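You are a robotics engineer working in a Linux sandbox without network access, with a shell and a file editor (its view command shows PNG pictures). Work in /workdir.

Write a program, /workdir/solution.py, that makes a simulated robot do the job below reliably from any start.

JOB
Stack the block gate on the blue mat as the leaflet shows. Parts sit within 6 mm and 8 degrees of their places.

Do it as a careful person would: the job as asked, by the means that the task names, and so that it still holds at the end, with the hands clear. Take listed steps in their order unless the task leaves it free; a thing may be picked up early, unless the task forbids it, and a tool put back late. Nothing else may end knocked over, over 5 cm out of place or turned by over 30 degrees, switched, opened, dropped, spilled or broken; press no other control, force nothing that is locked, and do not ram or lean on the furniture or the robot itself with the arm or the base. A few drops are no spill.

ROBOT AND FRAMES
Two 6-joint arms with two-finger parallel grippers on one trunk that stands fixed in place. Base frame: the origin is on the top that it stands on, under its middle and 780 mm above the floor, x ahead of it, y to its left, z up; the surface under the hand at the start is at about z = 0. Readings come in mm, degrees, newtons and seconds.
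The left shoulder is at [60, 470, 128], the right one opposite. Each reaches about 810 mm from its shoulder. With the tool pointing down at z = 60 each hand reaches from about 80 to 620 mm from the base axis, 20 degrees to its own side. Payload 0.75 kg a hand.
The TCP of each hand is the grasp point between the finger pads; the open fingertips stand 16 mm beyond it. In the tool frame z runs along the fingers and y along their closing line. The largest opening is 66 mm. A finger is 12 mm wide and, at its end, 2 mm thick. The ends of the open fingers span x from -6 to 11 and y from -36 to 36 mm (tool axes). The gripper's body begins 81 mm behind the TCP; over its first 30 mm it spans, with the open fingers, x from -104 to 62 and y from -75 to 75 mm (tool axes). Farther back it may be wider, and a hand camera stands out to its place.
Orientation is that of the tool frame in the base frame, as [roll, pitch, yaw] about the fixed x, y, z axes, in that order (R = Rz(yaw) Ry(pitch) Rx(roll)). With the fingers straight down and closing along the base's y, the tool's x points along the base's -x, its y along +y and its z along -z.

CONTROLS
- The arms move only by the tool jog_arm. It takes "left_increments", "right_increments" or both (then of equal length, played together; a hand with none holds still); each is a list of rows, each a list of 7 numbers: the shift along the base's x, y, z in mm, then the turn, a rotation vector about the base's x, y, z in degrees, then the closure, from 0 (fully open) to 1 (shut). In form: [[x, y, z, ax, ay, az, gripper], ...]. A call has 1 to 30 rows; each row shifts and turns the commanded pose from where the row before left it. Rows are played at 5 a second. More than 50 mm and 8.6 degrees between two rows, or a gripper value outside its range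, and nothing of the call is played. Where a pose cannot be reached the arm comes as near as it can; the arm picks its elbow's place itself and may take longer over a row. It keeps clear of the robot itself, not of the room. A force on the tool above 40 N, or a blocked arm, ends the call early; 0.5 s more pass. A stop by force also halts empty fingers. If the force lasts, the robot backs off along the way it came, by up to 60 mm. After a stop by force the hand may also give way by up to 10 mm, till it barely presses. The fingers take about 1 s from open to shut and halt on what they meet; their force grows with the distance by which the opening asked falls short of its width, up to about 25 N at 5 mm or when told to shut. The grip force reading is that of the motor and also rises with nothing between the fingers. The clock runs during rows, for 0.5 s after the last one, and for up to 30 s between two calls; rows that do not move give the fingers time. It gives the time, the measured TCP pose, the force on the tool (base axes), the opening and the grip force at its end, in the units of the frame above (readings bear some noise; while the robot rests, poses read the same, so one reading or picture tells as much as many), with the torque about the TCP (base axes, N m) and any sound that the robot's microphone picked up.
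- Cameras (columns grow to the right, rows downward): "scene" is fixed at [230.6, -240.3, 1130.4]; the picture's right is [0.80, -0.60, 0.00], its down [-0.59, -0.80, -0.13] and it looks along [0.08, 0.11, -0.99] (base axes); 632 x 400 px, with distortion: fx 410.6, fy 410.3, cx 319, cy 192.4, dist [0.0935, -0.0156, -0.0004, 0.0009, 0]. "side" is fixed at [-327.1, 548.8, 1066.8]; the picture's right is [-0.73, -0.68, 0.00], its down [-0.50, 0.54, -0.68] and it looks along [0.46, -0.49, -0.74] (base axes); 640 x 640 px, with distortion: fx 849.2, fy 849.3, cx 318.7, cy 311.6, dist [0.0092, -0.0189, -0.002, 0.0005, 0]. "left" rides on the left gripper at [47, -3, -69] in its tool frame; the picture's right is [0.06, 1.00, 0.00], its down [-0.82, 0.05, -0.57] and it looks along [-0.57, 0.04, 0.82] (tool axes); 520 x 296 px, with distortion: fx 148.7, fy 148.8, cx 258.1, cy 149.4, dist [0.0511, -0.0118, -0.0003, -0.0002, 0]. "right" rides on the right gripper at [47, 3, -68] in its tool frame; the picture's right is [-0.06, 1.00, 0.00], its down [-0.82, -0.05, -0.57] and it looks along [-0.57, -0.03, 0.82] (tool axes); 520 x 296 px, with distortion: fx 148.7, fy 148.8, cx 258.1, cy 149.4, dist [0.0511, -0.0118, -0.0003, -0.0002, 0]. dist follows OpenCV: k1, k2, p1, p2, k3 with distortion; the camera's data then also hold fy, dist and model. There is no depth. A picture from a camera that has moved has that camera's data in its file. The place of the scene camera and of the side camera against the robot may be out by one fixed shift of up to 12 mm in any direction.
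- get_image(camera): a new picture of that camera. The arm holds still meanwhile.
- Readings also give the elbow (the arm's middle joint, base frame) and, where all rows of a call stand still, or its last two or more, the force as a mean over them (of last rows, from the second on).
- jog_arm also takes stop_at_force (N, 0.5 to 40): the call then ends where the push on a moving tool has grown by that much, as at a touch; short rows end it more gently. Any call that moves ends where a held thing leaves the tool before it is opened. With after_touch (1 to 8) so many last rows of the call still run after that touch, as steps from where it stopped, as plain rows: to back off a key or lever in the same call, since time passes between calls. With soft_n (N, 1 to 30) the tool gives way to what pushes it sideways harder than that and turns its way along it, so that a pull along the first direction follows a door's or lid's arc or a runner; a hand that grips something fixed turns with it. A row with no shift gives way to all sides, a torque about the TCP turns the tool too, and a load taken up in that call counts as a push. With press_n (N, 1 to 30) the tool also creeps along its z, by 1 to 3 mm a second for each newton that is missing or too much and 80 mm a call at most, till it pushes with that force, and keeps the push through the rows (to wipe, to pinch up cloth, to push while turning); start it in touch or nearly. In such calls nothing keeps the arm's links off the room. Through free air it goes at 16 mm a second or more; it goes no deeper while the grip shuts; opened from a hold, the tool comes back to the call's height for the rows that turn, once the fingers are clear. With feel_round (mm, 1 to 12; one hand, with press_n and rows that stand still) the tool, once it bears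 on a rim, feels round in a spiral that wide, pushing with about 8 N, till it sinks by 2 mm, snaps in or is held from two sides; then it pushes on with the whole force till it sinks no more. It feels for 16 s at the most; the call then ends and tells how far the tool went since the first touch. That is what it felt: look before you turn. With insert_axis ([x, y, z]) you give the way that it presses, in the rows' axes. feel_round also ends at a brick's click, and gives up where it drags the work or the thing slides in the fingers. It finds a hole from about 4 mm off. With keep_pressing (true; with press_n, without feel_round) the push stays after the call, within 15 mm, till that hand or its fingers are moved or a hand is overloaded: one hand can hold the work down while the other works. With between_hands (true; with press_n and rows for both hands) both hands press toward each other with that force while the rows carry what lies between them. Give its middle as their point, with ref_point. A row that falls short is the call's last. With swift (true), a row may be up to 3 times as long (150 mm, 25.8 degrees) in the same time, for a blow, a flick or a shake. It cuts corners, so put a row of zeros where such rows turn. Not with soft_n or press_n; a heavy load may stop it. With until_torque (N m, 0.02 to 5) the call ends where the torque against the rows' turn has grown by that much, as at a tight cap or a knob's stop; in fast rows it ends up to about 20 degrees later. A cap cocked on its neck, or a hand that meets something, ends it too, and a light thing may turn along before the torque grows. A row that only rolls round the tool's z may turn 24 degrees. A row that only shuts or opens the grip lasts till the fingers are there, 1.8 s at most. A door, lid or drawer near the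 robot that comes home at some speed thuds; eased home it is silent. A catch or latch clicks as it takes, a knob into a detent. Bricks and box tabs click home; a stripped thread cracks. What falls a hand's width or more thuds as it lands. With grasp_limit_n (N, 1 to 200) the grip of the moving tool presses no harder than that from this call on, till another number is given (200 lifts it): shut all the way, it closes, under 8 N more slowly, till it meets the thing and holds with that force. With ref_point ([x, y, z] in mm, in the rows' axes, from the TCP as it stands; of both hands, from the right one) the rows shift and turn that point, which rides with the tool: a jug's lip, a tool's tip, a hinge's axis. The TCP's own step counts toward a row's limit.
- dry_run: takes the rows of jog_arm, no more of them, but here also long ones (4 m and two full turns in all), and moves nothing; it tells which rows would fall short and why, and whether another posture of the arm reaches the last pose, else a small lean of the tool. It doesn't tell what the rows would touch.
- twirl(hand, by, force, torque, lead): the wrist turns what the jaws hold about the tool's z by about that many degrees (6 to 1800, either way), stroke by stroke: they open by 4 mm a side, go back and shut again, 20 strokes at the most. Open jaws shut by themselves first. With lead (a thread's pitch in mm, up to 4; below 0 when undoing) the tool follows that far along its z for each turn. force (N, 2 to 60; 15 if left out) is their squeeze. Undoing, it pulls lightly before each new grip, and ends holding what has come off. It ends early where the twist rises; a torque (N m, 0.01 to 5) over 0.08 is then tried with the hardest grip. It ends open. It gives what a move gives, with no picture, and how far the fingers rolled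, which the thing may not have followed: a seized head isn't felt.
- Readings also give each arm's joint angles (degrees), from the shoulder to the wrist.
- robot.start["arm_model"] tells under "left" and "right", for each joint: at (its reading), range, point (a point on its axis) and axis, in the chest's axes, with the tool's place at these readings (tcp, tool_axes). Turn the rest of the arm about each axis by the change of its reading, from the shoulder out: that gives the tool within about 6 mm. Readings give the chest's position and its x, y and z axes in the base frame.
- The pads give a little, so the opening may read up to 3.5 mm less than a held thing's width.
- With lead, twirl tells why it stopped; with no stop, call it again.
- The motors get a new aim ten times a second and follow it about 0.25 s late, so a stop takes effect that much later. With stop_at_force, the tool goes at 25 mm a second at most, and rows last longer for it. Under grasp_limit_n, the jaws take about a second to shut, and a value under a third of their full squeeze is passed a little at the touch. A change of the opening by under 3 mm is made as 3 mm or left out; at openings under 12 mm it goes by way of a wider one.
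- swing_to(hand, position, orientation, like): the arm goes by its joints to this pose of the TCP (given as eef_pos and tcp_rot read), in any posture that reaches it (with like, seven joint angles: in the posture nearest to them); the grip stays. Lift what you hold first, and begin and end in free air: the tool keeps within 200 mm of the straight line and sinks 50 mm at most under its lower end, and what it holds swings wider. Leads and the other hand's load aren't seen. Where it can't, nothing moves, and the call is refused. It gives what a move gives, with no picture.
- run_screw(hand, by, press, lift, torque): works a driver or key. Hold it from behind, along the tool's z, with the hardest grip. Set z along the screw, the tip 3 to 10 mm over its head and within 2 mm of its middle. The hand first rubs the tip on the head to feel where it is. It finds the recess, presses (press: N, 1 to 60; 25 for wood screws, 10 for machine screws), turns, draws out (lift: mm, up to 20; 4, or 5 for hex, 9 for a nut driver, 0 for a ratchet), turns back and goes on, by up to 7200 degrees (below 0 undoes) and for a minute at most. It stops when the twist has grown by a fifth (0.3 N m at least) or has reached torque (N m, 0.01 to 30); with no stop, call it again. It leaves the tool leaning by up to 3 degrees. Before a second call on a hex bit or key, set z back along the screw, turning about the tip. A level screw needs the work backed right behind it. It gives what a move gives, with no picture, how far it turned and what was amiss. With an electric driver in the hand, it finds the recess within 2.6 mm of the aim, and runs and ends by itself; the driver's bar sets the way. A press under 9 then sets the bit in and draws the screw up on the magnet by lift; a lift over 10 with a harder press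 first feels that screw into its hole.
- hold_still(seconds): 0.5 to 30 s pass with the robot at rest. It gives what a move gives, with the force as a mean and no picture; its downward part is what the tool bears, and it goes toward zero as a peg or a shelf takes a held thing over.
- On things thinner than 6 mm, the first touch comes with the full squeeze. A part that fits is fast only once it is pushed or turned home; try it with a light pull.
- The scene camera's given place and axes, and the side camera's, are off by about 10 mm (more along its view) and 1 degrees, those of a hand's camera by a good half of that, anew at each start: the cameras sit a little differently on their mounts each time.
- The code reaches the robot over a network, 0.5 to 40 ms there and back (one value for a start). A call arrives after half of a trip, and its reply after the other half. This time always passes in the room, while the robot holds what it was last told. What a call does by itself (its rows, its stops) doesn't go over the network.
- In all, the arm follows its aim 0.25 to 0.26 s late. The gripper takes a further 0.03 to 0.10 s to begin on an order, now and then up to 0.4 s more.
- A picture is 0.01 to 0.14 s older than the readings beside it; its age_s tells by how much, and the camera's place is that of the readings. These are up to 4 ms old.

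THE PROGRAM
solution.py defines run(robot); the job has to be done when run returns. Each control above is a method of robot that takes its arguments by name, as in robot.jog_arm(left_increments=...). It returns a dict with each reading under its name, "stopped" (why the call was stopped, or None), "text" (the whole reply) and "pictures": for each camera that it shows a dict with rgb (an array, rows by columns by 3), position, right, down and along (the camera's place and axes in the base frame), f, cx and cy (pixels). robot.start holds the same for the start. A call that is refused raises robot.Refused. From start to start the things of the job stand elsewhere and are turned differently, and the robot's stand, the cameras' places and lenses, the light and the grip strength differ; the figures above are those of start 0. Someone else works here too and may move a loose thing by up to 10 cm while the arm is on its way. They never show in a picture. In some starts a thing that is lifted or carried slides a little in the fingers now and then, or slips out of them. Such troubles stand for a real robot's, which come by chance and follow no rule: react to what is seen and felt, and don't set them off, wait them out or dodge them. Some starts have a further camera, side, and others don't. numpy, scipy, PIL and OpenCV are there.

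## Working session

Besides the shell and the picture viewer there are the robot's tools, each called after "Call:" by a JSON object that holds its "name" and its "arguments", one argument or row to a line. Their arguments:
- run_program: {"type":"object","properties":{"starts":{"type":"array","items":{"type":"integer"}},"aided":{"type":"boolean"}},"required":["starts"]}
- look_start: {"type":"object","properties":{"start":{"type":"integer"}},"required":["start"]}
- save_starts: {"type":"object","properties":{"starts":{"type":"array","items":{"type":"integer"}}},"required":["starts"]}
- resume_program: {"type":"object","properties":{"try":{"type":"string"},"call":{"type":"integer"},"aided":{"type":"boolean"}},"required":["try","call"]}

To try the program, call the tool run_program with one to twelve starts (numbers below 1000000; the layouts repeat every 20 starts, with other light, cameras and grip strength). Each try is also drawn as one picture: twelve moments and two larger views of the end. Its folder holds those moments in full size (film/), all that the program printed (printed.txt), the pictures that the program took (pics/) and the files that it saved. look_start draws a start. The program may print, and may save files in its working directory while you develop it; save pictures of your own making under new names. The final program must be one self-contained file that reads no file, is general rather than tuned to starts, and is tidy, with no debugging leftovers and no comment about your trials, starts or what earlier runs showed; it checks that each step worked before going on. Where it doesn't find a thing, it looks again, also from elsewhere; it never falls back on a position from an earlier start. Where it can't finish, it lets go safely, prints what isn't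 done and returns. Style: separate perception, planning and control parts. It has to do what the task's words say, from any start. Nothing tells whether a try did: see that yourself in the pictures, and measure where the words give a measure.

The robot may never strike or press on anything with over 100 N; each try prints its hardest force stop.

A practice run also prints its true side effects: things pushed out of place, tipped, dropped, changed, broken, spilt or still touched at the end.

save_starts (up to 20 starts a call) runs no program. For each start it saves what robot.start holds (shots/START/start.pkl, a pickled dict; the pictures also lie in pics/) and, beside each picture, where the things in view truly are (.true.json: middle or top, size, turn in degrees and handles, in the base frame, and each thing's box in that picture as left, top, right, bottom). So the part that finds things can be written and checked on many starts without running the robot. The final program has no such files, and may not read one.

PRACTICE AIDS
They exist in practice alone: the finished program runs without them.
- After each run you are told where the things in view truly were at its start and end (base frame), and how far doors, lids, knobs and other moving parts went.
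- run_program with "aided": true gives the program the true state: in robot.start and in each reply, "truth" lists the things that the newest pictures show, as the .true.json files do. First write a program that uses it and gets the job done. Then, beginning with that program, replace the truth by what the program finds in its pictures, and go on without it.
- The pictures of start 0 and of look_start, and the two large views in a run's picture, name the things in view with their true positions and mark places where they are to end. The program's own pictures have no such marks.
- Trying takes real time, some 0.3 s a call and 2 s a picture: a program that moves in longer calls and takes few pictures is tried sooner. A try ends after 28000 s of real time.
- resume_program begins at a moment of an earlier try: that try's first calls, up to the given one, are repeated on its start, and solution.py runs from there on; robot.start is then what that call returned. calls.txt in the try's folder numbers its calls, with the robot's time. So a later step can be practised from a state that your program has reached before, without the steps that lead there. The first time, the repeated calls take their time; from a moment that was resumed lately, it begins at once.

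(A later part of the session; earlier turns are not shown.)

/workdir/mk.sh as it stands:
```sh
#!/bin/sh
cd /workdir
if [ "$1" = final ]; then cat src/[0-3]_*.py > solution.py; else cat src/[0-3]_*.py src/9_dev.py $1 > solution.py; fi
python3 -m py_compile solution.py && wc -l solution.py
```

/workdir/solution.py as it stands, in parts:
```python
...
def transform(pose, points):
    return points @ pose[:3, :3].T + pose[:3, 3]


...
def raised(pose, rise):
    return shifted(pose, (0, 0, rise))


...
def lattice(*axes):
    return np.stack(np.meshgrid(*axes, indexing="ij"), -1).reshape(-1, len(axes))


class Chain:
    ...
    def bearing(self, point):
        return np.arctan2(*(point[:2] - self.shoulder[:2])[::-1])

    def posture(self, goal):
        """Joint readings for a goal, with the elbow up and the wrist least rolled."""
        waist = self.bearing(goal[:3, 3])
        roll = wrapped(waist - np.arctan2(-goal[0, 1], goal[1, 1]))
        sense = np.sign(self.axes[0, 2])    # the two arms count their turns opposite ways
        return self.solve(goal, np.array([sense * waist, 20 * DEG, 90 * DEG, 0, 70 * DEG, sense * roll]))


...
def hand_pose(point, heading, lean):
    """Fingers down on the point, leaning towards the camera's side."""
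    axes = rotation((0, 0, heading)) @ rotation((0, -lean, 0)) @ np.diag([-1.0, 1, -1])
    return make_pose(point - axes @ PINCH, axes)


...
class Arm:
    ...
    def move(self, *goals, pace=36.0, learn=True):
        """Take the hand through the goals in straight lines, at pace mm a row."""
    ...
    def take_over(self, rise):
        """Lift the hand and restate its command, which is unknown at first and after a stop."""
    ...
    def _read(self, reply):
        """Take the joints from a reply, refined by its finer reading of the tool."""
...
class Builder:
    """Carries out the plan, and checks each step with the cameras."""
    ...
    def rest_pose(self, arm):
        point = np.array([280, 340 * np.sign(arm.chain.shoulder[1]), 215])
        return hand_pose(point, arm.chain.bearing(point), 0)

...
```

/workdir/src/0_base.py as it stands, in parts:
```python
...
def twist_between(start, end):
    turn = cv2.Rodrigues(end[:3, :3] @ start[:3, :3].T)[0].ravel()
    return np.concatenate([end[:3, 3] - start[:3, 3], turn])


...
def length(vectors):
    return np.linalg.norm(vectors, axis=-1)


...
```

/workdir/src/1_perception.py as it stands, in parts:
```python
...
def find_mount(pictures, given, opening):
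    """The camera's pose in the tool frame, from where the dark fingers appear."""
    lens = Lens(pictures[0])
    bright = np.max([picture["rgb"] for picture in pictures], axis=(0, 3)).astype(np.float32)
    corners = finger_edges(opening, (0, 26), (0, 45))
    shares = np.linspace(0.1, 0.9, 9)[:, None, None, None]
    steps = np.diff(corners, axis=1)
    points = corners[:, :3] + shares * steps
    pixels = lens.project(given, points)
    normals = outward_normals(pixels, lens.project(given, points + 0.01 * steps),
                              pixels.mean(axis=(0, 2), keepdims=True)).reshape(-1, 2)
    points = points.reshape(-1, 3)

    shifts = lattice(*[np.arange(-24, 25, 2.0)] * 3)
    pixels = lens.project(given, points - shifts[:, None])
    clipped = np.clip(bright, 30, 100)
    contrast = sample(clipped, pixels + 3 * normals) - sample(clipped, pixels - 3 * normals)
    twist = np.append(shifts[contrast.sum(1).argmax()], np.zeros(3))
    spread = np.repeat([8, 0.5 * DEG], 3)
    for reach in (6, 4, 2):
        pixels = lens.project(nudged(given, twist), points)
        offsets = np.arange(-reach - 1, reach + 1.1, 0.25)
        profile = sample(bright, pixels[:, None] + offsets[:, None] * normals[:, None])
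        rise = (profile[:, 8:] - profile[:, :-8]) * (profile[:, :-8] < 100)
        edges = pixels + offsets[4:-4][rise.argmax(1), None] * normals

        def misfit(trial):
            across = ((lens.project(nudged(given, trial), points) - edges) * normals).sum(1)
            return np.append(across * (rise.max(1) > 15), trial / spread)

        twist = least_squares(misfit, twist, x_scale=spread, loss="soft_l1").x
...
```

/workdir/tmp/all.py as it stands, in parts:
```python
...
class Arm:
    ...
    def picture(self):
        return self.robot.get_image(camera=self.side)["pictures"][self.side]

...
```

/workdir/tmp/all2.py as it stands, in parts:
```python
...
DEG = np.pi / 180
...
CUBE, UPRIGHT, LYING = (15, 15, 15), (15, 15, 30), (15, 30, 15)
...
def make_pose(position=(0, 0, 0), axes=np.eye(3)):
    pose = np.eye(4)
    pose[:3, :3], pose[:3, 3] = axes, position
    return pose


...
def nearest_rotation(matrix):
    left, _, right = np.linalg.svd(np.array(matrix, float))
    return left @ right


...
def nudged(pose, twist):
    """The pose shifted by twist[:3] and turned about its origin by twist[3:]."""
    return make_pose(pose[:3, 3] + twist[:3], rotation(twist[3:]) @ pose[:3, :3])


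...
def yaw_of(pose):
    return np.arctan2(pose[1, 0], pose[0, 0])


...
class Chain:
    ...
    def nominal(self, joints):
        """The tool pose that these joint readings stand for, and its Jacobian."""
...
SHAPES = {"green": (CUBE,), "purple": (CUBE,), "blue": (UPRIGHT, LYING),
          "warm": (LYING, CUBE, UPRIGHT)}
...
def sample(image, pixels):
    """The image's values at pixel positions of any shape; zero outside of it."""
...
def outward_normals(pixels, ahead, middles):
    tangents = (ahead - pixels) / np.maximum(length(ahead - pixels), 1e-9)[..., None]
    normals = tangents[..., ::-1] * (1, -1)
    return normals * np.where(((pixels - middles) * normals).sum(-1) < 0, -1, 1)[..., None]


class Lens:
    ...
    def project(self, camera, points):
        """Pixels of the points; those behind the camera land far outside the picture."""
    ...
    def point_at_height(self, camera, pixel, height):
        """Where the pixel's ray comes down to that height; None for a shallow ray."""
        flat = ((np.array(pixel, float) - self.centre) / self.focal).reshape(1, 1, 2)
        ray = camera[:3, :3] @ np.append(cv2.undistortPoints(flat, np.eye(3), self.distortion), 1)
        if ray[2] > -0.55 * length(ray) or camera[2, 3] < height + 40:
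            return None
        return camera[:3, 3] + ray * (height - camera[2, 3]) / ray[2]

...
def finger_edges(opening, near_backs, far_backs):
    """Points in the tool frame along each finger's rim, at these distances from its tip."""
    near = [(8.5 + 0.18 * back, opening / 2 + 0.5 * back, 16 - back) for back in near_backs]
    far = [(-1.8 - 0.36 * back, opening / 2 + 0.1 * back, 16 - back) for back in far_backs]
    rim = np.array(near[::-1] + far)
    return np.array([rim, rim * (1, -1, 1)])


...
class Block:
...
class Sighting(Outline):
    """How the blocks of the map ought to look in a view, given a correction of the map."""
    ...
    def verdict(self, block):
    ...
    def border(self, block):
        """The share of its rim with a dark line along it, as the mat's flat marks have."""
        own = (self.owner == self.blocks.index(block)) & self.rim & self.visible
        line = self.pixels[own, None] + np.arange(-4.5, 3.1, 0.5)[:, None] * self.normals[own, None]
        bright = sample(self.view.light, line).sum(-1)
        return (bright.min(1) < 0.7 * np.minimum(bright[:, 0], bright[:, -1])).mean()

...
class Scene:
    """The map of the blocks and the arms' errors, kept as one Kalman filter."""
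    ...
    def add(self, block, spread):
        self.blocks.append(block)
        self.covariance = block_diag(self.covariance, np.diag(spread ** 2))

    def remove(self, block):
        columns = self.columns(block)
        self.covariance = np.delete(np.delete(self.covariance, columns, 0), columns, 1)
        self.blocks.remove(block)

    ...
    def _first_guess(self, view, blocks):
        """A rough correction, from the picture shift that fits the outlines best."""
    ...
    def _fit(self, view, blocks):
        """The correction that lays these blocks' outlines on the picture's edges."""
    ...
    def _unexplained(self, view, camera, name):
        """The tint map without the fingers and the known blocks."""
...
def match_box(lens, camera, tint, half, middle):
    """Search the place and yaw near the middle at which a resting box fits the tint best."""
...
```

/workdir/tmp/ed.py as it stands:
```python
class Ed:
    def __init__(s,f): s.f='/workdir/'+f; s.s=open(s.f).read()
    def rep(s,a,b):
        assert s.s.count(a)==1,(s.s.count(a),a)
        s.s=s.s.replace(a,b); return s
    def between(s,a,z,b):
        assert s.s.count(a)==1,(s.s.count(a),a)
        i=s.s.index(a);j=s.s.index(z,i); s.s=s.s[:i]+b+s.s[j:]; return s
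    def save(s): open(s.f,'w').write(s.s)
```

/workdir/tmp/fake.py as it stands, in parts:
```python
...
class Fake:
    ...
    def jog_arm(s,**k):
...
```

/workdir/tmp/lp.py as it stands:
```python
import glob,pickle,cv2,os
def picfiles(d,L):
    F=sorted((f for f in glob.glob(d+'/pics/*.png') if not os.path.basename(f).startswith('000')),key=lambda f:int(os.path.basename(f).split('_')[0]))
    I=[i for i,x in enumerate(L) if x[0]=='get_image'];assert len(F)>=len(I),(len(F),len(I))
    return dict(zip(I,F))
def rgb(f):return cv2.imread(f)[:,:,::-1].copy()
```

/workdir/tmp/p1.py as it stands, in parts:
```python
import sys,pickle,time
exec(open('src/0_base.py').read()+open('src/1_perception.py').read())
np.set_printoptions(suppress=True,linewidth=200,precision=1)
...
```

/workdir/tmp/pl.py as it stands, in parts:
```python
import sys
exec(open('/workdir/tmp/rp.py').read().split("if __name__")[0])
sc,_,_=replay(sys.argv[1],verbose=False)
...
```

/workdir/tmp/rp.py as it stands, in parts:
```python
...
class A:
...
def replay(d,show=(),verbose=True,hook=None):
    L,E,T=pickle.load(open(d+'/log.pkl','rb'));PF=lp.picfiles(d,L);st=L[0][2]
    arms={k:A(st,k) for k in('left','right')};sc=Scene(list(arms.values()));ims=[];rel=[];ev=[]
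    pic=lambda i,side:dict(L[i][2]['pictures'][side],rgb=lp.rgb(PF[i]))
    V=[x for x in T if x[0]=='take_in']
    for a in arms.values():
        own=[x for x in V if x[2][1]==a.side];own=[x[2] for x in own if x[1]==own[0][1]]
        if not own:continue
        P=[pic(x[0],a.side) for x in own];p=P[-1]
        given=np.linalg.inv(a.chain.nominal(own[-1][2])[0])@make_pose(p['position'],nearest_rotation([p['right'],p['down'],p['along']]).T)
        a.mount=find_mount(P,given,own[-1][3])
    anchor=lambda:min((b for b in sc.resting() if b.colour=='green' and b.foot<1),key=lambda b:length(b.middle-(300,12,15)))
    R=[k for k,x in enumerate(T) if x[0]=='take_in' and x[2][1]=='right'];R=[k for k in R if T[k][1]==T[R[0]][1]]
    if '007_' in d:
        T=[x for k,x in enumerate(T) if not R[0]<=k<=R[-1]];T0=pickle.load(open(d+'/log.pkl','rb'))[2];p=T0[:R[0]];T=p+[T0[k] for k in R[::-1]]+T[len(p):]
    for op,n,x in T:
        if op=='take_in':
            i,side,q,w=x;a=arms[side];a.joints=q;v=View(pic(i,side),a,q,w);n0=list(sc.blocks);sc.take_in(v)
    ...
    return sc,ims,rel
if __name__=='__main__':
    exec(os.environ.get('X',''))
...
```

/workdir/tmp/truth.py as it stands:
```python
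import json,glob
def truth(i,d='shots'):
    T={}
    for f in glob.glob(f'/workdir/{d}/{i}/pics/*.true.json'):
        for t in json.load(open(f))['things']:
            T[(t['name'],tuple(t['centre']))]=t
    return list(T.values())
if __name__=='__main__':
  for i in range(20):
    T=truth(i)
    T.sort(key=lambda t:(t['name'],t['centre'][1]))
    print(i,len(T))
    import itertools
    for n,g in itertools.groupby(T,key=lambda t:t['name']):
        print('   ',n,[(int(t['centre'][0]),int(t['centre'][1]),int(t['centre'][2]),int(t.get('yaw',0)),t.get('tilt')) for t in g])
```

View /workdir/tmp/a.png

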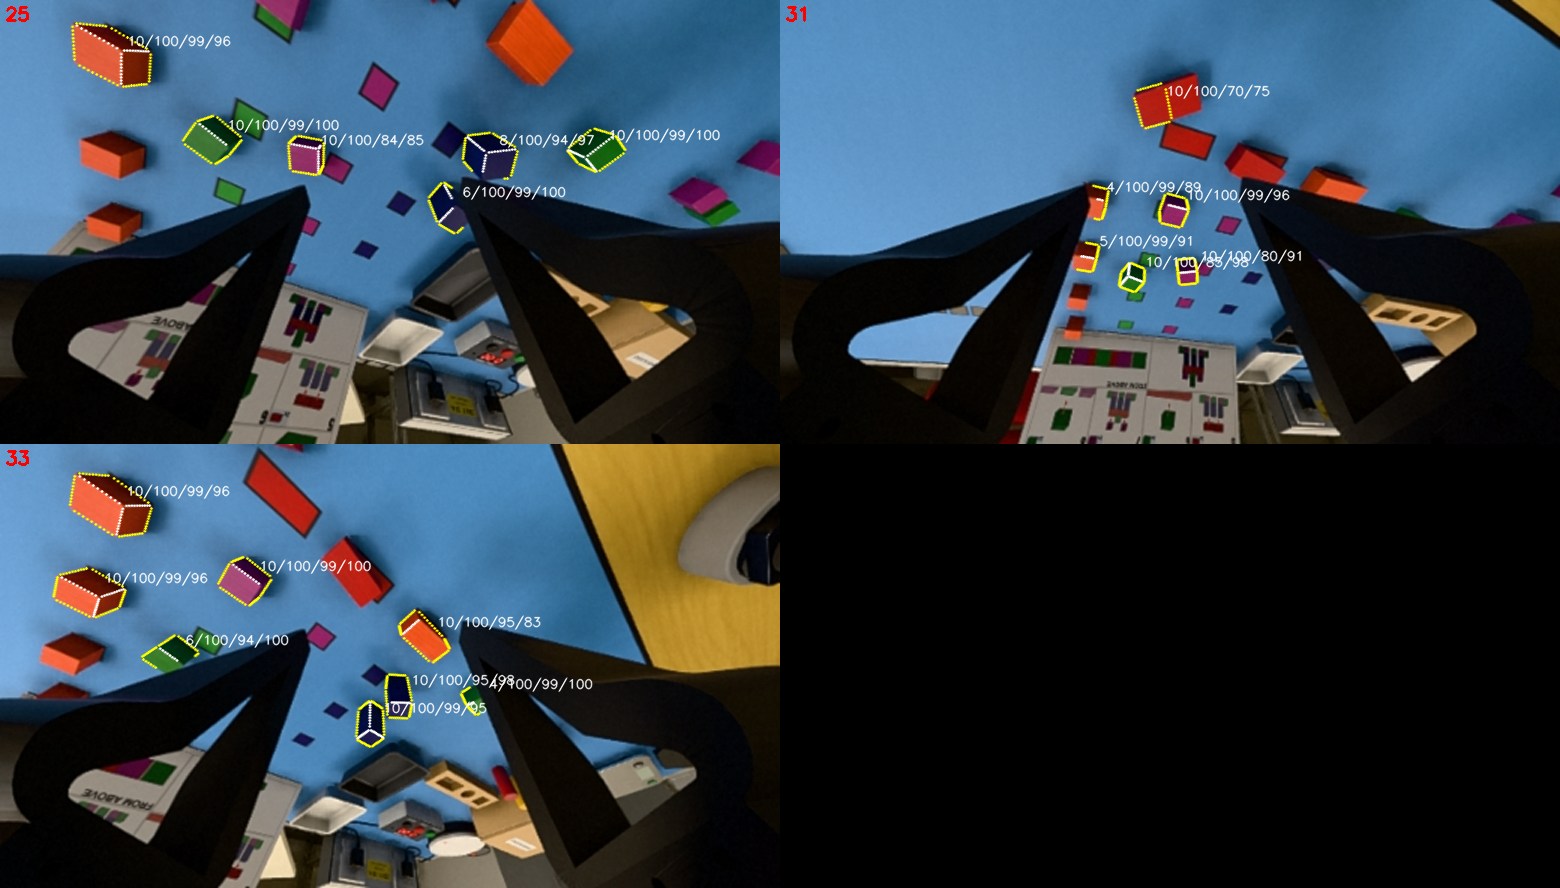

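```bash
cd /workdir; export OMP_NUM_THREADS=1 OPENBLAS_NUM_THREADS=1; cat > tmp/x_adm2.py <<'E'
_ad=Scene._admit;_ti=Scene.take_in;CNT=[0];WANT=eval(os.environ.get('W','()'))
def ti(s,v):CNT[0]+=1;_ti(s,v)
Scene.take_in=ti
def ad(s,view,camera,name,seed,lm):
    if CNT[0] in WANT and name==os.environ.get('N','warm'):
        print('view',CNT[0],'seed',seed,'least %.2f'%lm)
        tint=s._unexplained(view,camera,name)
        for half in SHAPES[name]:
            st=view.lens.point_at_height(camera,seed,half[2])
            if st is None:continue
            sc,pose=match_box(view.lens,camera,tint,half,st);b=Block(name,half,pose);s.add(b,s.FOUND);fit=s._fit(view,[b]);S=Sighting(s,view,fit[0]);V=S.verdict(b)
            print('   ',half,'%.2f'%sc,pose[:2,3],'%.0f'%(yaw_of(pose)/DEG),'->',S.poses[-1][:2,3],'%.0f'%(yaw_of(S.poses[-1])/DEG),'share %.2f fill %.2f match %.2f snug %.2f merit %.2f border %.2f'%(V.share,V.fill,V.match,V.snug,V.merit,S.border(b)));s.remove(b)
    return _ad(s,view,camera,name,seed,lm)
Scene._admit=ad
E
X="$(cat tmp/x_adm2.py)" W='(7,8,9,12,13)' python3 tmp/rp.py runs/009_start211 | cut -c1-150 | head -70
```

```text
view 9 seed (350, 27) least 0.77
    (15, 30, 15) 0.96 [ 300.8 -151.3] 0 -> [ 300.8 -152.1] 1 share 0.82 fill 1.00 match 0.99 snug 1.00 merit 1.00 border 0.22
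    (15, 15, 15) 0.68 [ 299.5 -134.8] 0 -> [ 300.5 -137.1] 1 share 1.00 fill 1.00 match 0.66 snug 0.68 merit 0.78 border 0.02
    (15, 15, 30) 0.43 [ 301.6 -166.5] 0 -> [ 300.5 -167.7] 1 share 0.73 fill 0.80 match 0.46 snug 0.48 merit 0.58 border 0.23
view 9 seed (91, 45) least 0.77
    (15, 30, 15) 0.51 [ 499.2 -431.3] 0 -> [ 499.7 -431. ] -2 share 1.00 fill 0.53 match 0.49 snug 0.47 merit 0.50 border 0.18
    (15, 15, 15) 1.00 [ 499.1 -445.9] 89 -> [ 499.3 -446.1] 89 share 1.00 fill 1.00 match 1.00 snug 0.97 merit 0.99 border 0.43
    (15, 15, 30) 0.36 [ 481.4 -422.2] 0 -> [ 498.8 -445.3] -1 share 1.00 fill 0.56 match 0.50 snug 0.47 merit 0.51 border 0.40
view 12 seed (254, 69) least 0.77
    (15, 30, 15) 0.97 [ 264.  -386.8] 34 -> [ 266.3 -385.4] 33 share 1.00 fill 1.00 match 0.58 snug 0.75 merit 0.78 border 0.35
    (15, 15, 15) 0.72 [ 272.5 -399.8] 29 -> [ 271.9 -399.3] 30 share 1.00 fill 1.00 match 0.71 snug 0.75 merit 0.82 border 0.30
    (15, 15, 30) 0.52 [ 270.4 -397.8] 34 -> [ 254.9 -382.4] 22 share 1.00 fill 0.90 match 0.30 snug 0.28 merit 0.50 border 0.25
view 12 seed (266, 92) least 0.77
    (15, 30, 15) 0.57 [ 274.5 -371.3] 100 -> [ 275.7 -369.7] 92 share 0.90 fill 0.92 match 0.47 snug 0.51 merit 0.63 border 0.46
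    (15, 15, 15) 0.56 [ 291.4 -363.7] 74 -> [ 293.7 -365.9] 75 share 0.93 fill 0.94 match 0.49 snug 0.55 merit 0.66 border 0.68
    (15, 15, 30) 0.39 [ 298.1 -364.7] 5 -> [ 297.2 -363. ] 1 share 0.97 fill 0.63 match 0.34 snug 0.36 merit 0.44 border 0.43
view 12 seed (271, 58) least 0.77
    (15, 30, 15) 0.59 [ 242.5 -381.8] 124 -> [ 273.4 -368.7] 111 share 0.86 fill 0.90 match 0.31 snug 0.48 merit 0.56 border 0.42
    (15, 15, 15) 1.00 [ 254.6 -373.5] 34 -> [ 255.6 -374.6] 33 share 0.62 fill 1.00 match 1.00 snug 0.97 merit 0.99 border 0.37
    (15, 15, 30) 0.52 [ 254.8 -373.9] 32 -> [ 256.  -379.4] 37 share 0.68 fill 1.00 match 0.35 snug 0.42 merit 0.59 border 0.42
view 12 seed (308, 106) least 0.77
    (15, 30, 15) 0.66 [ 297.8 -266.3] 0 -> [ 297.  -265.6] 0 share 0.75 fill 1.00 match 0.82 snug 0.82 merit 0.88 border 0.67
    (15, 15, 15) 0.65 [ 297.5 -280. ] 5 -> [ 297.  -280.8] 0 share 0.80 fill 1.00 match 0.77 snug 0.83 merit 0.87 border 0.69
    (15, 15, 30) 0.47 [ 297.3 -279.7] 0 -> [ 296.8 -280.8] -0 share 0.62 fill 1.00 match 0.67 snug 0.76 merit 0.81 border 0.69
view 12 seed (279, 96) least 0.77
    (15, 30, 15) 0.46 [ 276.4 -358.8] 72 -> [ 275.9 -366.3] 86 share 0.93 fill 0.91 match 0.42 snug 0.41 merit 0.58 border 0.39
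    (15, 15, 15) 0.56 [ 290.8 -364.6] 74 -> [ 292.6 -366.3] 78 share 0.93 fill 0.90 match 0.54 snug 0.59 merit 0.68 border 0.73
    (15, 15, 30) 0.39 [ 297.4 -364.3] 5 -> [ 282.6 -367.5] 0 share 0.88 fill 0.73 match 0.41 snug 0.40 merit 0.51 border 0.43
view 12 seed (320, 108) least 0.77
    (15, 30, 15) 0.67 [ 297.4 -265.9] 0 -> [ 297.  -265.7] 0 share 0.75 fill 1.00 match 0.82 snug 0.84 merit 0.89 border 0.67
    (15, 15, 15) 0.64 [ 297.1 -279.5] 1 -> [ 296.8 -280.8] 0 share 0.80 fill 1.00 match 0.76 snug 0.83 merit 0.87 border 0.69
    (15, 15, 30) 0.47 [ 297.9 -279.1] 0 -> [ 296.8 -280.8] -1 share 0.62 fill 1.00 match 0.66 snug 0.76 merit 0.81 border 0.67
view 13 seed (242, 92) least 0.77
    (15, 30, 15) 0.69 [ 300.7 -264. ] 169 -> [ 298.6 -262.8] 179 share 1.00 fill 1.00 match 0.50 snug 0.56 merit 0.69 border 0.50
    (15, 15, 15) 0.48 [ 298.2 -243.8] 6 -> [ 299.1 -279.3] -11 share 1.00 fill 1.00 match 0.66 snug 0.64 merit 0.77 border 0.22
    (15, 15, 30) 0.49 [ 291.1 -279.3] 74 -> [ 290.4 -278.7] 78 share 1.00 fill 0.80 match 0.50 snug 0.50 merit 0.60 border 0.22
view 13 seed (229, 78) least 0.77
    (15, 30, 15) 0.69 [ 301.3 -264.2] -10 -> [ 297.3 -262.4] 1 share 1.00 fill 1.00 match 0.60 snug 0.54 merit 0.71 border 0.58
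    (15, 15, 15) 0.66 [ 298.4 -281. ] 79 -> [ 298.9 -280.3] 79 share 1.00 fill 1.00 match 0.65 snug 0.64 merit 0.77 border 0.22
    (15, 15, 30) 0.52 [ 292.2 -278.5] 79 -> [ 290.5 -278.7] 78 share 1.00 fill 0.80 match 0.50 snug 0.50 merit 0.60 border 0.22
view 13 seed (176, 22) least 0.77
    (15, 30, 15) 0.42 [ 291.4 -351.3] 1 -> [ 294.2 -353.6] 8 share 0.78 fill 0.72 match 0.31 snug 0.47 merit 0.50 border 0.57
    (15, 15, 15) 0.53 [ 296.6 -355.6] 0 -> [ 296.4 -353.5] -0 share 1.00 fill 0.90 match 0.39 snug 0.57 merit 0.62 border 0.58
    (15, 15, 30) 0.43 [ 296.4 -337.5] 0 -> [ 297.1 -343.2] -0 share 1.00 fill 0.65 match 0.25 snug 0.37 merit 0.42 border 0.33
view 13 seed (188, 34) least 0.77
    (15, 30, 15) 0.44 [ 296.9 -341.8] 0 -> [ 291.8 -352.9] 0 share 0.73 fill 0.53 match 0.40 snug 0.59 merit 0.51 border 0.48
    (15, 15, 15) 0.52 [ 296.5 -354.3] 0 -> [ 296.9 -353.4] -0 share 1.00 fill 0.85 match 0.40 snug 0.53 merit 0.59 border 0.55
    (15, 15, 30) 0.41 [ 296.4 -337.2] 89 -> [ 297.  -338.5] 90 share 1.00 fill 0.66 match 0.33 snug 0.43 merit 0.47 border 0.45
view 13 seed (200, 45) least 0.77
    (15, 30, 15) 0.44 [ 291.4 -350.6] 1 -> [ 291.5 -353.2] 0 share 0.73 fill 0.52 match 0.39 snug 0.57 merit 0.49 border 0.48
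    (15, 15, 15) 0.55 [ 293.2 -336.7] 11 -> [ 292.2 -338.5] 9 share 1.00 fill 0.87 match 0.41 snug 0.52 merit 0.60 border 0.67
    (15, 15, 30) 0.42 [ 296.5 -336.9] 0 -> [ 297.1 -342.4] -1 share 1.00 fill 0.65 match 0.25 snug 0.33 merit 0.41 border 0.28
view 13 seed (277, 123) least 0.77
    (15, 30, 15) 1.00 [ 299.6 -152.1] 0 -> [ 301.  -152.4] -2 share 1.00 fill 1.00 match 0.96 snug 0.83 merit 0.93 border 0.50
    (15, 15, 15) 0.79 [ 299.4 -166.8] 6 -> [ 300.6 -167.5] -1 share 1.00 fill 1.00 match 0.67 snug 0.67 merit 0.78 border 0.45
    (15, 15, 30) 0.61 [ 295.2 -169.7] 0 -> [ 296.4 -168. ] 1 share 1.00 fill 1.00 match 0.57 snug 0.45 merit 0.67 border 0.48
runs/009_start211 77:+o[299,-280,15] 109:-o[272,-399,15] 109:+r[265,-386,15] 116:+o[420,204,15] 119:+o[700,-448,15] 146:-o[420,204,15] 315:+o[420,236,
   L dx [ 0.5  0.6 -0.2 -0.1  0.4 -0. ] dy [-0.3 -0.1 -0.6 -0.2  0.6  0.2] dz [-1.  -0.2 -0.5 -0.2 -1.   0. ] yaw [-0.  0.  0. -0. -1. -0.]
   R dx [ 0.9  0.6  0.6 -0.1  0.7  0.2  0.6] dy [ 0.1  0.5  0.7  0.6  0.4 -0.   0.5] dz [-1.5  0.1 -0.8 -0.8  0.1  0.1 -0.6] yaw [ 0.  0. -0.  0. -0. 
rms [0.51, 0.44, 0.69, 0.38] max [0.9 0.7 1.5 1.1]
```

```bash
cd /workdir; export OMP_NUM_THREADS=1 OPENBLAS_NUM_THREADS=1; cat > tmp/x_z.py <<'E'
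_ad=Scene._admit;_ti=Scene.take_in;CNT=[0];Z=[]
def ti(s,v):CNT[0]+=1;_ti(s,v)
Scene.take_in=ti
def ad(s,view,camera,name,seed,lm):
    if (CNT[0],tuple(int(x) for x in seed)) in((12,(254,69)),(13,(242,92)),(12,(308,106))):
        tint=s._unexplained(view,camera,name);half=LYING;st=view.lens.point_at_height(camera,seed,half[2])
        sc,pose=match_box(view.lens,camera,tint,half,st);b=Block(name,half,pose);s.add(b,s.FOUND);fit=s._fit(view,[b]);row=[]
        for c in(fit[0]*0,s._first_guess(view,[b]),fit[0]):
            S=Sighting(s,view,c);x0,y0=int(seed[0])-36,int(seed[1])-30;im=cv2.resize(view.rgb[y0:y0+60,x0:x0+72,::-1].astype(np.uint8),None,fx=6,fy=6,interpolation=cv2.INTER_CUBIC)
            for u in S.pixels[S.owner==len(s.blocks)-1]:cv2.circle(im,tuple(((u-(x0,y0)+.5)*6).astype(int).tolist()),2,(0,255,255),-1)
            row.append(im)
        Z.append(np.hstack(row));cv2.imwrite('tmp/b.png',np.vstack(Z));s.remove(b)
    return _ad(s,view,camera,name,seed,lm)
Scene._admit=ad
E
X="$(cat tmp/x_z.py)" Q=1 python3 tmp/rp.py runs/009_start211
```

```text
rms [0.51, 0.44, 0.69, 0.38] max [0.9 0.7 1.5 1.1]
```

View /workdir/tmp/b.png

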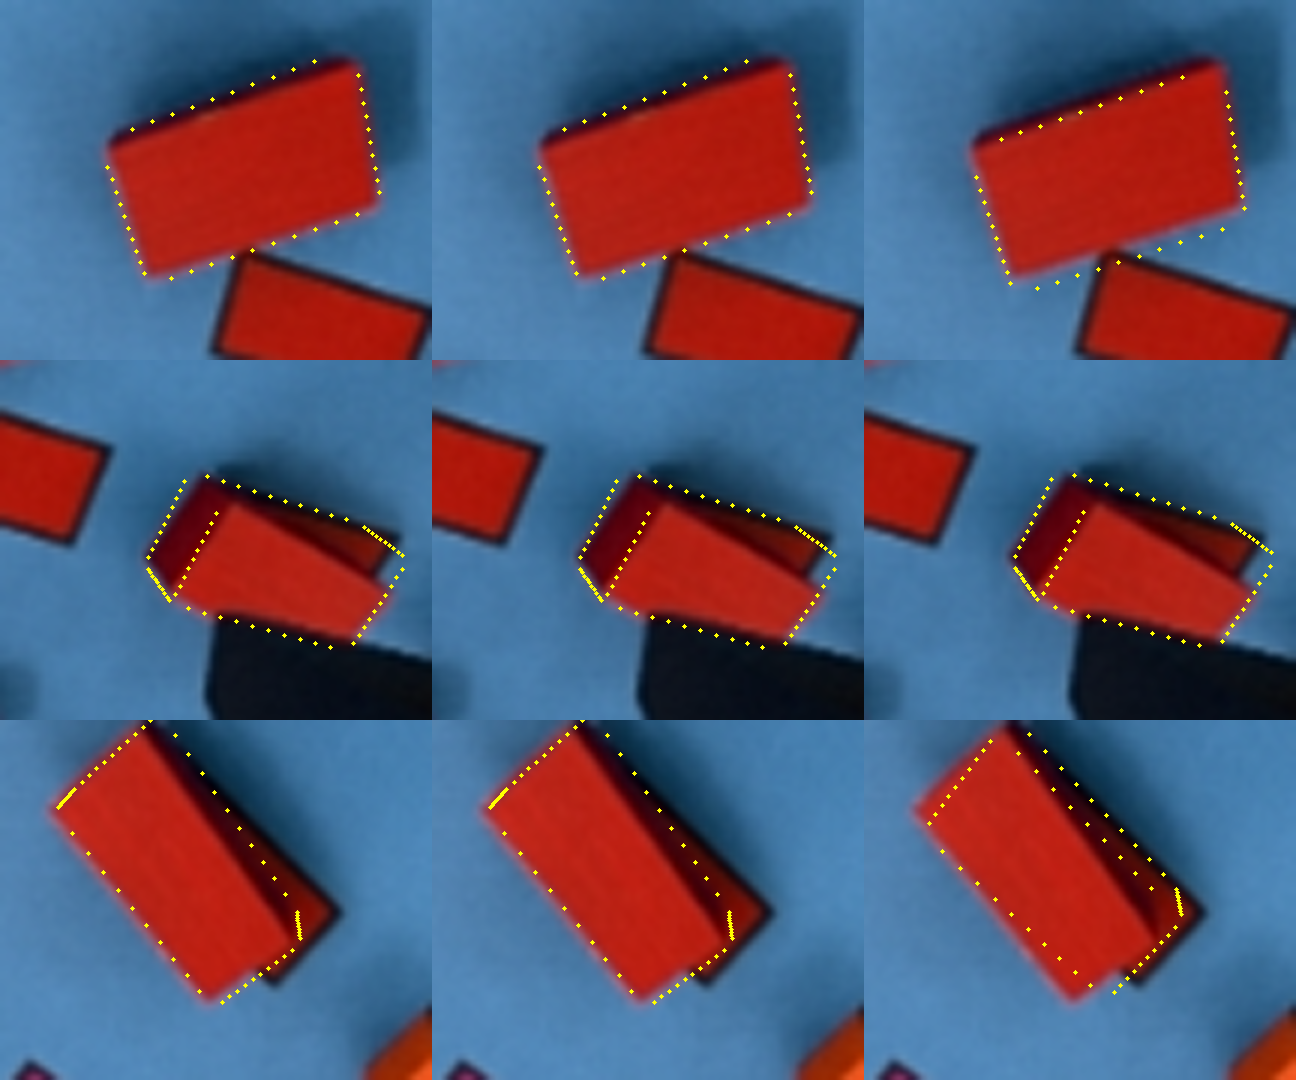

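```bash
cd /workdir; export OMP_NUM_THREADS=1 OPENBLAS_NUM_THREADS=1; cat > tmp/dist2.py <<'E'
# moves: grasp place against start place; slides: in-hand pose between looks
import sys,pickle,numpy as np
exec(open('src/0_base.py').read())
np.set_printoptions(suppress=True,linewidth=200,precision=1)
for d in sys.argv[1:]:
    L,E=pickle.load(open(d+'/log.pkl','rb'))[:2];out=[];first=None;prev=None;seen=[];mx=0
    for n,name,e in E:
        if name!='take_in':continue
        h=[b for b in e['blocks'] if b[3]]
        if h:
            P=h[0][2]
            if prev is not None:
                t=twist_between(prev,P);mx=max(mx,length(t[:3]))
                if length(t[:3])>1.5 or length(t[3:])>2.5*DEG:out.append('%d slide %s %s'%(n-1,t[:3],t[3:]/DEG))
            elif first is not None:
                w=(e['hand']@P)[:2,3];m=min((length(b[2][:2,3]-w) for b in first if b[0]==h[0][0]),default=99)
                if m>8:out.append('%d picked %s %.0f from first'%(n-1,h[0][0],m))
            prev=P
        else:
            prev=None
            if n<40:first=e['blocks']
    print(d[5:],'max %.1f'%mx,out[:6])
E
python3 tmp/dist2.py runs/008_* runs/009_* | cut -c1-330
```

```text
008_start10 max 7.9 ['273 slide [ 1.3 -0.   7.8] [ 0.  -0.8  0.1]', '275 slide [0.2 0.  3. ] [ 0.  -0.3 -0.1]']
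008_start2 max 0.4 []
008_start3 max 0.8 []
008_start4 max 4.2 ['86 slide [ 0.1 -0.   2.1] [-0.1 -0.7 -0.2]', '275 slide [0.1 0.1 2.7] [-0.1 -3.  -0.1]', '295 slide [ 0.6 -0.   4.1] [-0.2 -0.8 -0. ]']
008_start5 max 4.3 ['104 slide [0.1 0.  3.9] [-0.1  0.3  0. ]', '246 slide [-0.1 -0.   4.3] [ 0.  -1.7  0.1]']
008_start7 max 3.4 ['64 slide [ 0.4  0.  -0.3] [-0.1 -2.5  0. ]', '104 slide [ 0.3 -0.   3.4] [ 0.2 -1.2  0.1]', '106 slide [-0.4 -0.   0.5] [-0.   2.7  0.1]', '124 slide [ 0. -0.  3.] [ 0.3  0.4 -0.1]']
008_start8 max 3.9 ['260 slide [-0.  -0.   3.9] [0.1 1.5 0.1]']
008_start9 max 6.6 ['187 slide [0.5 0.  6.6] [ 0.1 -1.5  0. ]', '273 picked red 82 from first']
009_start211 max 1.1 ['295 picked red 99 from first', '399 picked red 99 from first']
009_start333 max 0.5 []
009_start454 max 0.5 []
009_start575 max 1.0 []
009_start696 max 3.1 ['64 slide [0.1 0.  2.2] [-0.2 -2.2 -0.1]', '105 slide [0.8 0.  3. ] [-0.1 -1.6  0.1]']
009_start717 max 0.4 []
009_start838 max 0.8 ['225 slide [-0.2 -0.  -0.1] [ 0.1  2.7 -0.1]']
009_start959 max 3.0 ['219 slide [-0. -0.  3.] [-0.   0.1  0.4]']
```

```bash
cd /workdir; cat > tmp/e2.py <<'E'

def run(robot):
    b = Builder(robot); import re
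    for arm in b.arms:
        arm.take_over(max(20, 230 - arm.pose()[2, 3])); arm.move(b.rest_pose(arm))
    arm = b.arms[0]; out = []; texts = {}
    for lean in (0, 20):
        for rel in (0, 45, 90, 135):
            line = []
            for r in (210, 190, 170, 150, 130):
                a = -55 * DEG; p = np.array([*(arm.chain.shoulder[:2] + r * np.array([np.cos(a), np.sin(a)])), 15])
                h = hand_pose(p, a + rel * DEG, lean * DEG); up = raised(h, 75)
                w = twist_between(arm.aim, up) / np.repeat([1, DEG], 3)
                rows = [[*(w / 6).tolist(), 0.2]] * 6 + [[0, 0, -25, 0, 0, 0, 0.2]] * 3
                t = robot.dry_run(left_increments=rows)['text']
                k = texts.setdefault(re.sub(r'-?[\d.]+', '#', t)[:300], (len(texts), t[:330]))[0]
                near = transform(h, np.vstack([lattice((-104, 62), (-75, 0, 75), (-81,)), (0, 0, -200)]))
                line.append('%d:%d(c%.0f e%.0f)' % (r, k, length(near[:, :2] - arm.chain.shoulder[:2]).min(), arm.chain.posture(h)[2] / DEG))
            out.append('%d %d ' % (lean, rel) + ' '.join(line))
    open('out.txt', 'w').write('\n'.join(out + ['%d %s' % v for v in texts.values()]) + '\n' + str(arm.chain.limits / DEG))
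E
cat src/[0-3]_*.py tmp/e2.py > solution.py
```

```text
(no output)
```

Call:
{"name": "run_program", "arguments": {
  "starts": [13],
  "aided": true
}}

```text
start 13: the program ran to its end; ended at 9 s after 46 calls; force stops 0; side effects: none; picture: runs/010_start13/film.png
truly, at the start (base frame, mm): green block middle [315.0, 23.0, 15.0], turned 176.0 degrees; purple block middle [489.0, -277.0, 15.0], turned 172.0 degrees; purple block middle [463.0, -387.0, 15.0], turned -156.0 degrees; green block middle [262.0, 309.0, 15.0], turned -167.0 degrees; green block middle [386.0, -367.0, 15.0], turned -156.0 degrees; long blue block middle [554.0, -214.0, 30.0], turned -154.0 degrees; long blue block middle [349.0, 219.0, 30.0], turned -138.0 degrees; long blue block middle [434.0, -140.0, 30.0], turned 178.0 degrees; long red block middle [339.0, -449.0, 15.0], turned -178.0 degrees; long red block middle [234.0, -338.0, 15.0], turned -155.0 degrees; green block middle [272.0, 246.0, 15.0], turned -179.0 degrees; purple block middle [273.0, 202.0, 15.0], turned -177.0 degrees; purple block middle [171.0, 310.0, 15.0], turned 169.0 degrees; green block middle [212.0, 254.0, 15.0], turned 167.0 degrees; round peg middle [415.0, 235.0, 30.0], turned 180.0 degrees; round peg middle [415.0, 300.0, 30.0], turned 180.0 degrees
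truly, at the end (base frame, mm): green block middle [315.0, 23.0, 15.0], turned 176.0 degrees; purple block middle [489.0, -277.0, 15.0], turned 172.0 degrees; purple block middle [463.0, -387.0, 15.0], turned -156.0 degrees; green block middle [262.0, 309.0, 15.0], turned -167.0 degrees; green block middle [386.0, -367.0, 15.0], turned -156.0 degrees; long blue block middle [554.0, -214.0, 30.0], turned -154.0 degrees; long blue block middle [349.0, 219.0, 30.0], turned -138.0 degrees; long blue block middle [434.0, -140.0, 30.0], turned 178.0 degrees; long red block middle [339.0, -449.0, 15.0], turned -178.0 degrees; long red block middle [234.0, -338.0, 15.0], turned -155.0 degrees; green block middle [272.0, 246.0, 15.0], turned -179.0 degrees; purple block middle [273.0, 202.0, 15.0], turned -177.0 degrees; purple block middle [171.0, 310.0, 15.0], turned 169.0 degrees; green block middle [212.0, 254.0, 15.0], turned 167.0 degrees; block scale tare button middle [199.0, 415.0, 19.0], slid to -0.0 (shut 0.0, open 2.0); round peg middle [415.0, 300.0, 30.0], turned 180.0 degrees
truly, parts that move: block scale tare button slides from 0 (shut) to 2 (open) mm: -0 at the start, -0 to -0 on the way, -0 at the end
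```

```bash
cd /workdir; ./mk.sh; cat $(ls -d runs/010_*)/out.txt | cut -c1-400
```

```text
1603 solution.py
0 0 210:0(c151 e146) 190:0(c131 e150) 170:0(c111 e153) 150:0(c91 e157) 130:1(c71 e160)
0 45 210:0(c116 e146) 190:0(c96 e150) 170:1(c76 e153) 150:2(c56 e157) 130:3(c37 e160)
0 90 210:0(c147 e147) 190:0(c129 e150) 170:4(c112 e154) 150:5(c95 e157) 130:3(c81 e160)
0 135 210:0(c84 e147) 190:0(c65 e151) 170:0(c47 e154) 150:4(c31 e158) 130:3(c23 e161)
20 0 210:0(c124 e160) 190:1(c104 e163) 170:1(c84 e166) 150:1(c64 e169) 130:4(c44 e172)
20 45 210:0(c97 e155) 190:0(c77 e158) 170:4(c57 e162) 150:5(c37 e164) 130:3(c18 e167)
20 90 210:0(c152 e145) 190:0(c135 e149) 170:1(c118 e152) 150:5(c103 e156) 130:3(c89 e159)
20 135 210:0(c107 e137) 190:0(c87 e141) 170:0(c67 e145) 150:0(c48 e149) 130:2(c28 e152)
0 every row is in reach
1 left hand would fall short: row 9 (row 9: the arm would meet the robot's body; short by 20.0 mm and 0.0 degrees; no clear posture reaches the last pose from here; it does with the tool turned by [-9.0, 12.0, 0.0] degrees about the base axes)
2 left hand would fall short: row 7, 8, 9 (row 7: the arm would meet the robot's body; short by 9.0 mm and 0.0 degrees; no clear posture reaches the last pose from here; it does with the tool turned by [5.0, 30.0, 0.0] degrees about the base axes)
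3 left hand would fall short: row 6, 7, 8, 9 (row 6: the arm would meet the robot's body; short by 7.0 mm and 1.0 degrees; no clear posture reaches the last pose from here)
4 left hand would fall short: row 8, 9 (row 8: the arm would meet the robot's body; short by 5.0 mm and 0.0 degrees; no clear posture reaches the last pose from here; it does with the tool turned by [3.0, 15.0, 0.0] degrees about the base axes)
5 left hand would fall short: row 7, 8, 9 (row 7: the arm would meet the robot's body; short by 23.0 mm and 0.0 degrees; no clear posture reaches the last pose from here)
[[-171. -100.   28. -171. -101. -171.]
 [ 171.   66.  174.  171.  122.  171.]]
```

```bash
cd /workdir; export OMP_NUM_THREADS=1 OPENBLAS_NUM_THREADS=1; cat > tmp/mt2.py <<'E'
import sys,glob
exec(open('/workdir/tmp/rp.py').read().split("if __name__")[0])
old=find_mount
def new(pictures, given, opening):
    lens = Lens(pictures[0])
    images = [picture["rgb"].astype(np.float32) for picture in pictures]
    colourful = np.clip(np.ptp(images, axis=3).max(0), 35, 90)
    corners = finger_edges(opening, (0, 26), (0, 45))
    shares = np.linspace(0.1, 0.9, 9)[:, None, None, None]
    steps = np.diff(corners, axis=1)
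    points = corners[:, :3] + shares * steps
    pixels = lens.project(given, points)
    normals = outward_normals(pixels, lens.project(given, points + 0.01 * steps),
                              pixels.mean(axis=(0, 2), keepdims=True)).reshape(-1, 2)
    points = points.reshape(-1, 3)
    shifts = lattice(*[np.arange(-24, 25, 2.0)] * 3)
    pixels = lens.project(given, points - shifts[:, None])
    contrast = sample(colourful, pixels + 3 * normals) - sample(colourful, pixels - 3 * normals)
    twist = np.append(shifts[contrast.sum(1).argmax()], np.zeros(3))
    spread = np.repeat([8, 0.5 * DEG], 3)
    for reach in (6, 4, 2):
        pixels = lens.project(nudged(given, twist), points)
        offsets = np.arange(-reach - 1, reach + 1.1, 0.25)
        lines = pixels[:, None] + offsets[:, None] * normals[:, None]
        if reach > 2:
            profile = sample(colourful, lines)
            rise = profile[:, 8:] - profile[:, :-8]
        else:
            profiles = np.array([sample(image, lines) for image in images])
            rise = length(profiles[:, :, 8:] - profiles[:, :, :-8]).mean(0)
        edges = pixels + offsets[4:-4][rise.argmax(1), None] * normals
        def misfit(trial):
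            across = ((lens.project(nudged(given, trial), points) - edges) * normals).sum(1)
            return np.append(across * (rise.max(1) > 15), trial / spread)
        twist = least_squares(misfit, twist, x_scale=spread, loss="soft_l1").x
    r=misfit(twist)[:-6]
    return nudged(given, twist),((np.abs(r)<1)&(rise.max(1)>15)).mean(),contrast.sum(1).max()/len(points)
R=[]
for d in sys.argv[1:]:
    L,E,T=pickle.load(open(d+'/log.pkl','rb'));PF=lp.picfiles(d,L);st=L[0][2]
    V=[x for x in T if x[0]=='take_in'];out=[]
    for side in('left','right'):
        a=A(st,side)
        own=[x for x in V if x[2][1]==side];own=[x[2] for x in own if x[1]==own[0][1]]
        P=[dict(L[x[0]][2]['pictures'][side],rgb=lp.rgb(PF[x[0]])) for x in own];p=P[-1]
        given=np.linalg.inv(a.chain.nominal(own[-1][2])[0])@make_pose(p['position'],nearest_rotation([p['right'],p['down'],p['along']]).T)
        m=old(P,given,own[-1][3]);m2,q,c=new(P,given,own[-1][3])
        t=np.linalg.inv(m2)[:3,3]@m[:3,:3].T+m[:3,3];R.append(t)
        out.append('%s %s q%.2f c%.0f'%(side[0],t,q,c))
    print(d[5:],*out)
print(np.median(R,0))
E
python3 tmp/mt2.py runs/007_* runs/008_* runs/009_*
```

```text
007_start0 l [-0.  -0.  -0.1] q1.00 c53 r [-0.  -0.   0.1] q1.00 c52
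007_start1 l [-0.1  0.  -0.2] q1.00 c51 r [ 0.  -0.  -0.1] q1.00 c53
007_start12 l [-0.  0. -0.] q1.00 c55 r [ 0.  0. -0.] q1.00 c54
007_start6 l [-0.1 -0.1 -0.1] q1.00 c54 r [-0.  0.  0.] q1.00 c52
008_start10 l [-0. -0.  0.] q1.00 c53 r [ 0.  -0.   0.1] q1.00 c53
008_start2 l [0. 0. 0.] q1.00 c54 r [0.  0.  0.1] q1.00 c52
008_start3 l [0.  0.  0.1] q1.00 c49 r [ 0.  0. -0.] q1.00 c50
008_start4 l [-0.1 -0.1 -0.1] q1.00 c54 r [-0.  -0.   0.1] q1.00 c51
008_start5 l [-0.1  0.1 -0. ] q1.00 c54 r [ 0.  0. -0.] q1.00 c53
008_start7 l [ 0. -0. -0.] q1.00 c54 r [-0.  0.  0.] q1.00 c54
008_start8 l [ 0. -0. -0.] q1.00 c55 r [-0.1  0.   0.1] q1.00 c53
008_start9 l [-0.  -0.  -0.1] q1.00 c54 r [-0.  0.  0.] q1.00 c49
009_start211 l [0.  0.  0.1] q1.00 c54 r [ 0.   0.  -0.1] q1.00 c52
009_start333 l [-0.1  0.   0.1] q1.00 c53 r [0. 0. 0.] q1.00 c50
009_start454 l [-0.   0.1 -0.1] q1.00 c53 r [ 0.1 -0.  -0.1] q1.00 c49
009_start575 l [-0.   0.1 -0. ] q1.00 c52 r [-3.3 -3.5 11.6] q1.00 c48
009_start696 l [ 0.  -0.  -0.1] q1.00 c54 r [ 0.1 -0.1  0. ] q1.00 c53
009_start717 l [0. 0. 0.] q1.00 c53 r [ 0. -0.  0.] q1.00 c53
009_start838 l [ 0.  -0.1 -0.1] q1.00 c54 r [-0.1  0.   0.2] q1.00 c51
009_start959 l [0.  0.1 0.2] q1.00 c53 r [0.3 0.  0.6] q0.98 c50
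[0. 0. 0.]
```

```bash
cd /workdir; export OMP_NUM_THREADS=1 OPENBLAS_NUM_THREADS=1; cp -r src src_009; python3 - <<'E'
import sys;sys.path.insert(0,'tmp')
from ed import Ed
e=Ed('src/1_perception.py')
e.rep('''    """The camera's pose in the tool frame, from where the dark fingers appear."""
    lens = Lens(pictures[0])
    bright = np.max([picture["rgb"] for picture in pictures], axis=(0, 3)).astype(np.float32)
''','''    """The camera's pose in the tool frame, from where the grey fingers appear; or None."""
    lens = Lens(pictures[0])
    images = [picture["rgb"].astype(np.float32) for picture in pictures]
    colourful = np.clip(np.ptp(images, axis=3).max(0), 35, 90)
''')
e.rep('''    clipped = np.clip(bright, 30, 100)
    contrast = sample(clipped, pixels + 3 * normals) - sample(clipped, pixels - 3 * normals)
''','''    contrast = sample(colourful, pixels + 3 * normals) - sample(colourful, pixels - 3 * normals)
''')
e.between('''        profile = sample(bright, pixels[:, None]''','''        edges = pixels''','''        lines = pixels[:, None] + offsets[:, None] * normals[:, None]
        if reach > 2:
            profile = sample(colourful, lines)
            rise = profile[:, 8:] - profile[:, :-8]
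        else:
            profiles = np.array([sample(image, lines) for image in images])
            rise = length(profiles[:, :, 8:] - profiles[:, :, :-8]).mean(0)
        found = rise.max(1) > 15
''')
e.rep("across * (rise.max(1) > 15), trial","across * found, trial")
e.rep('''    return nudged(given, twist)
''','''    on_edge = found & (np.abs(misfit(twist)[:-6]) < 1)
    return nudged(given, twist) if on_edge.mean() > 0.8 else None
''')
e.save()
E
python3 - <<'E'
import pickle,glob,numpy as np
np.set_printoptions(suppress=True,linewidth=200,precision=1)
R=[]
for d in glob.glob('runs/00[89]_*'):
    if '575' in d:continue
    L=pickle.load(open(d+'/log.pkl','rb'))[0];last={}
    for i,(c,k,r) in enumerate(L):
        if c=='jog_arm':
            key=list(k)[0];s=key.split('_')[0];w=np.sum(k[key],0);f=np.array(r[s+'_contact_force'])
            if s in last and w[2]<-3 and np.hypot(*w[:2])<9:R.append((w[2],r[s+'_grip_width']<34,*(f-last[s]),*f))
        for s in('left','right'):
            if s+'_contact_force' in r:last[s]=np.array(r[s+'_contact_force'])
R=np.array(R)
for nm,m in(('empty',R[:,1]==0),('held long',(R[:,1]==1)&(R[:,0]<-9)),('held short',(R[:,1]==1)&(R[:,0]>=-9))):
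    x=R[m];print(nm,len(x),'dF',np.percentile(np.linalg.norm(x[:,2:5],axis=1),[50,90,99,100]),'dFz',np.percentile(x[:,4],[50,90,99,100]),'Fz',np.percentile(x[:,7],[1,10,50,90,99,100]))
E
grep -n "def truth" -A12 tmp/truth.py; python3 -c "
import sys;sys.path.insert(0,'tmp')
from truth import truth
print({t['name'] for s in range(20) for t in truth(s)})"
```

```text
empty 383 dF [ 2.3 13.3 22.  23.1] dFz [1.  6.1 8.5 9.7] Fz [1.4 3.5 4.4 5.2 5.7 5.9]
held long 311 dF [16.4 23.5 32.2 38.1] dFz [ 6.4 10.7 14.7 18.4] Fz [-3.4  2.2  4.1  8.  11.5 13.5]
held short 172 dF [ 4.5 14.9 26.1 26.7] dFz [ 2.2  6.9 10.8 12.4] Fz [-3.9 -1.4  3.8  8.1 12.8 13.3]
2:def truth(i,d='shots'):
3-    T={}
4-    for f in glob.glob(f'/workdir/{d}/{i}/pics/*.true.json'):
5-        for t in json.load(open(f))['things']:
6-            T[(t['name'],tuple(t['centre']))]=t
7-    return list(T.values())
8-if __name__=='__main__':
9-  for i in range(20):
10-    T=truth(i)
11-    T.sort(key=lambda t:(t['name'],t['centre'][1]))
12-    print(i,len(T))
13-    import itertools
14-    for n,g in itertools.groupby(T,key=lambda t:t['name']):
{'green block', 'orange block', 'block box lid', 'long orange block', 'long red block', 'round peg', 'long blue block', 'plain block', 'purple block'}
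```

```bash
cd /workdir; cat > tmp/e2.py <<'E'

def run(robot):
    b = Builder(robot); out = []
    arm = b.arms[1]; arm.take_over(max(20, 230 - arm.pose()[2, 3])); arm.move(b.rest_pose(arm))
    def jog(rows, **k):
        r = robot.jog_arm(right_increments=[[*x, 0, 0, 0, 0.2] for x in rows], **k); arm._read(r)
        out.append('%s %s t%.1f %s %s %s' % (np.sum(rows, 0), k, r['t'], r['right_eef_pos'], r['right_contact_force'], (r['stopped'] or '')[:200])); return r
    for p in ((235, -560, 15), (300, -80, 15)):
        p = np.array(p, float); h = hand_pose(p, arm.chain.bearing(p), 0)
        arm.move(raised(h, 170)); arm.move(raised(h, 130))
        for row in ((3, 0, -10), (-3, 0, -10), (0, 3, -10), (0, -3, -10), (0, 0, 10), (0, 0, -15)):
            jog([row, row], stop_at_force=14)
        arm.take_over(1); arm.move(raised(h, 30)); arm.move(raised(h, 12))
        r = jog([(0, 0, -14)] * 2, stop_at_force=14)
        jog([(0, 0, 0)] * 2)
        for _ in range(3):
            if jog([(0, 0, -1.5), (0, 0, 0)])['right_contact_force'][2] > 22: break
        arm.take_over(60); arm.move(raised(h, 170))
    open('out.txt', 'w').write('\n'.join(out))
E
cat src/[0-3]_*.py tmp/e2.py > solution.py
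```

```text
(no output)
```

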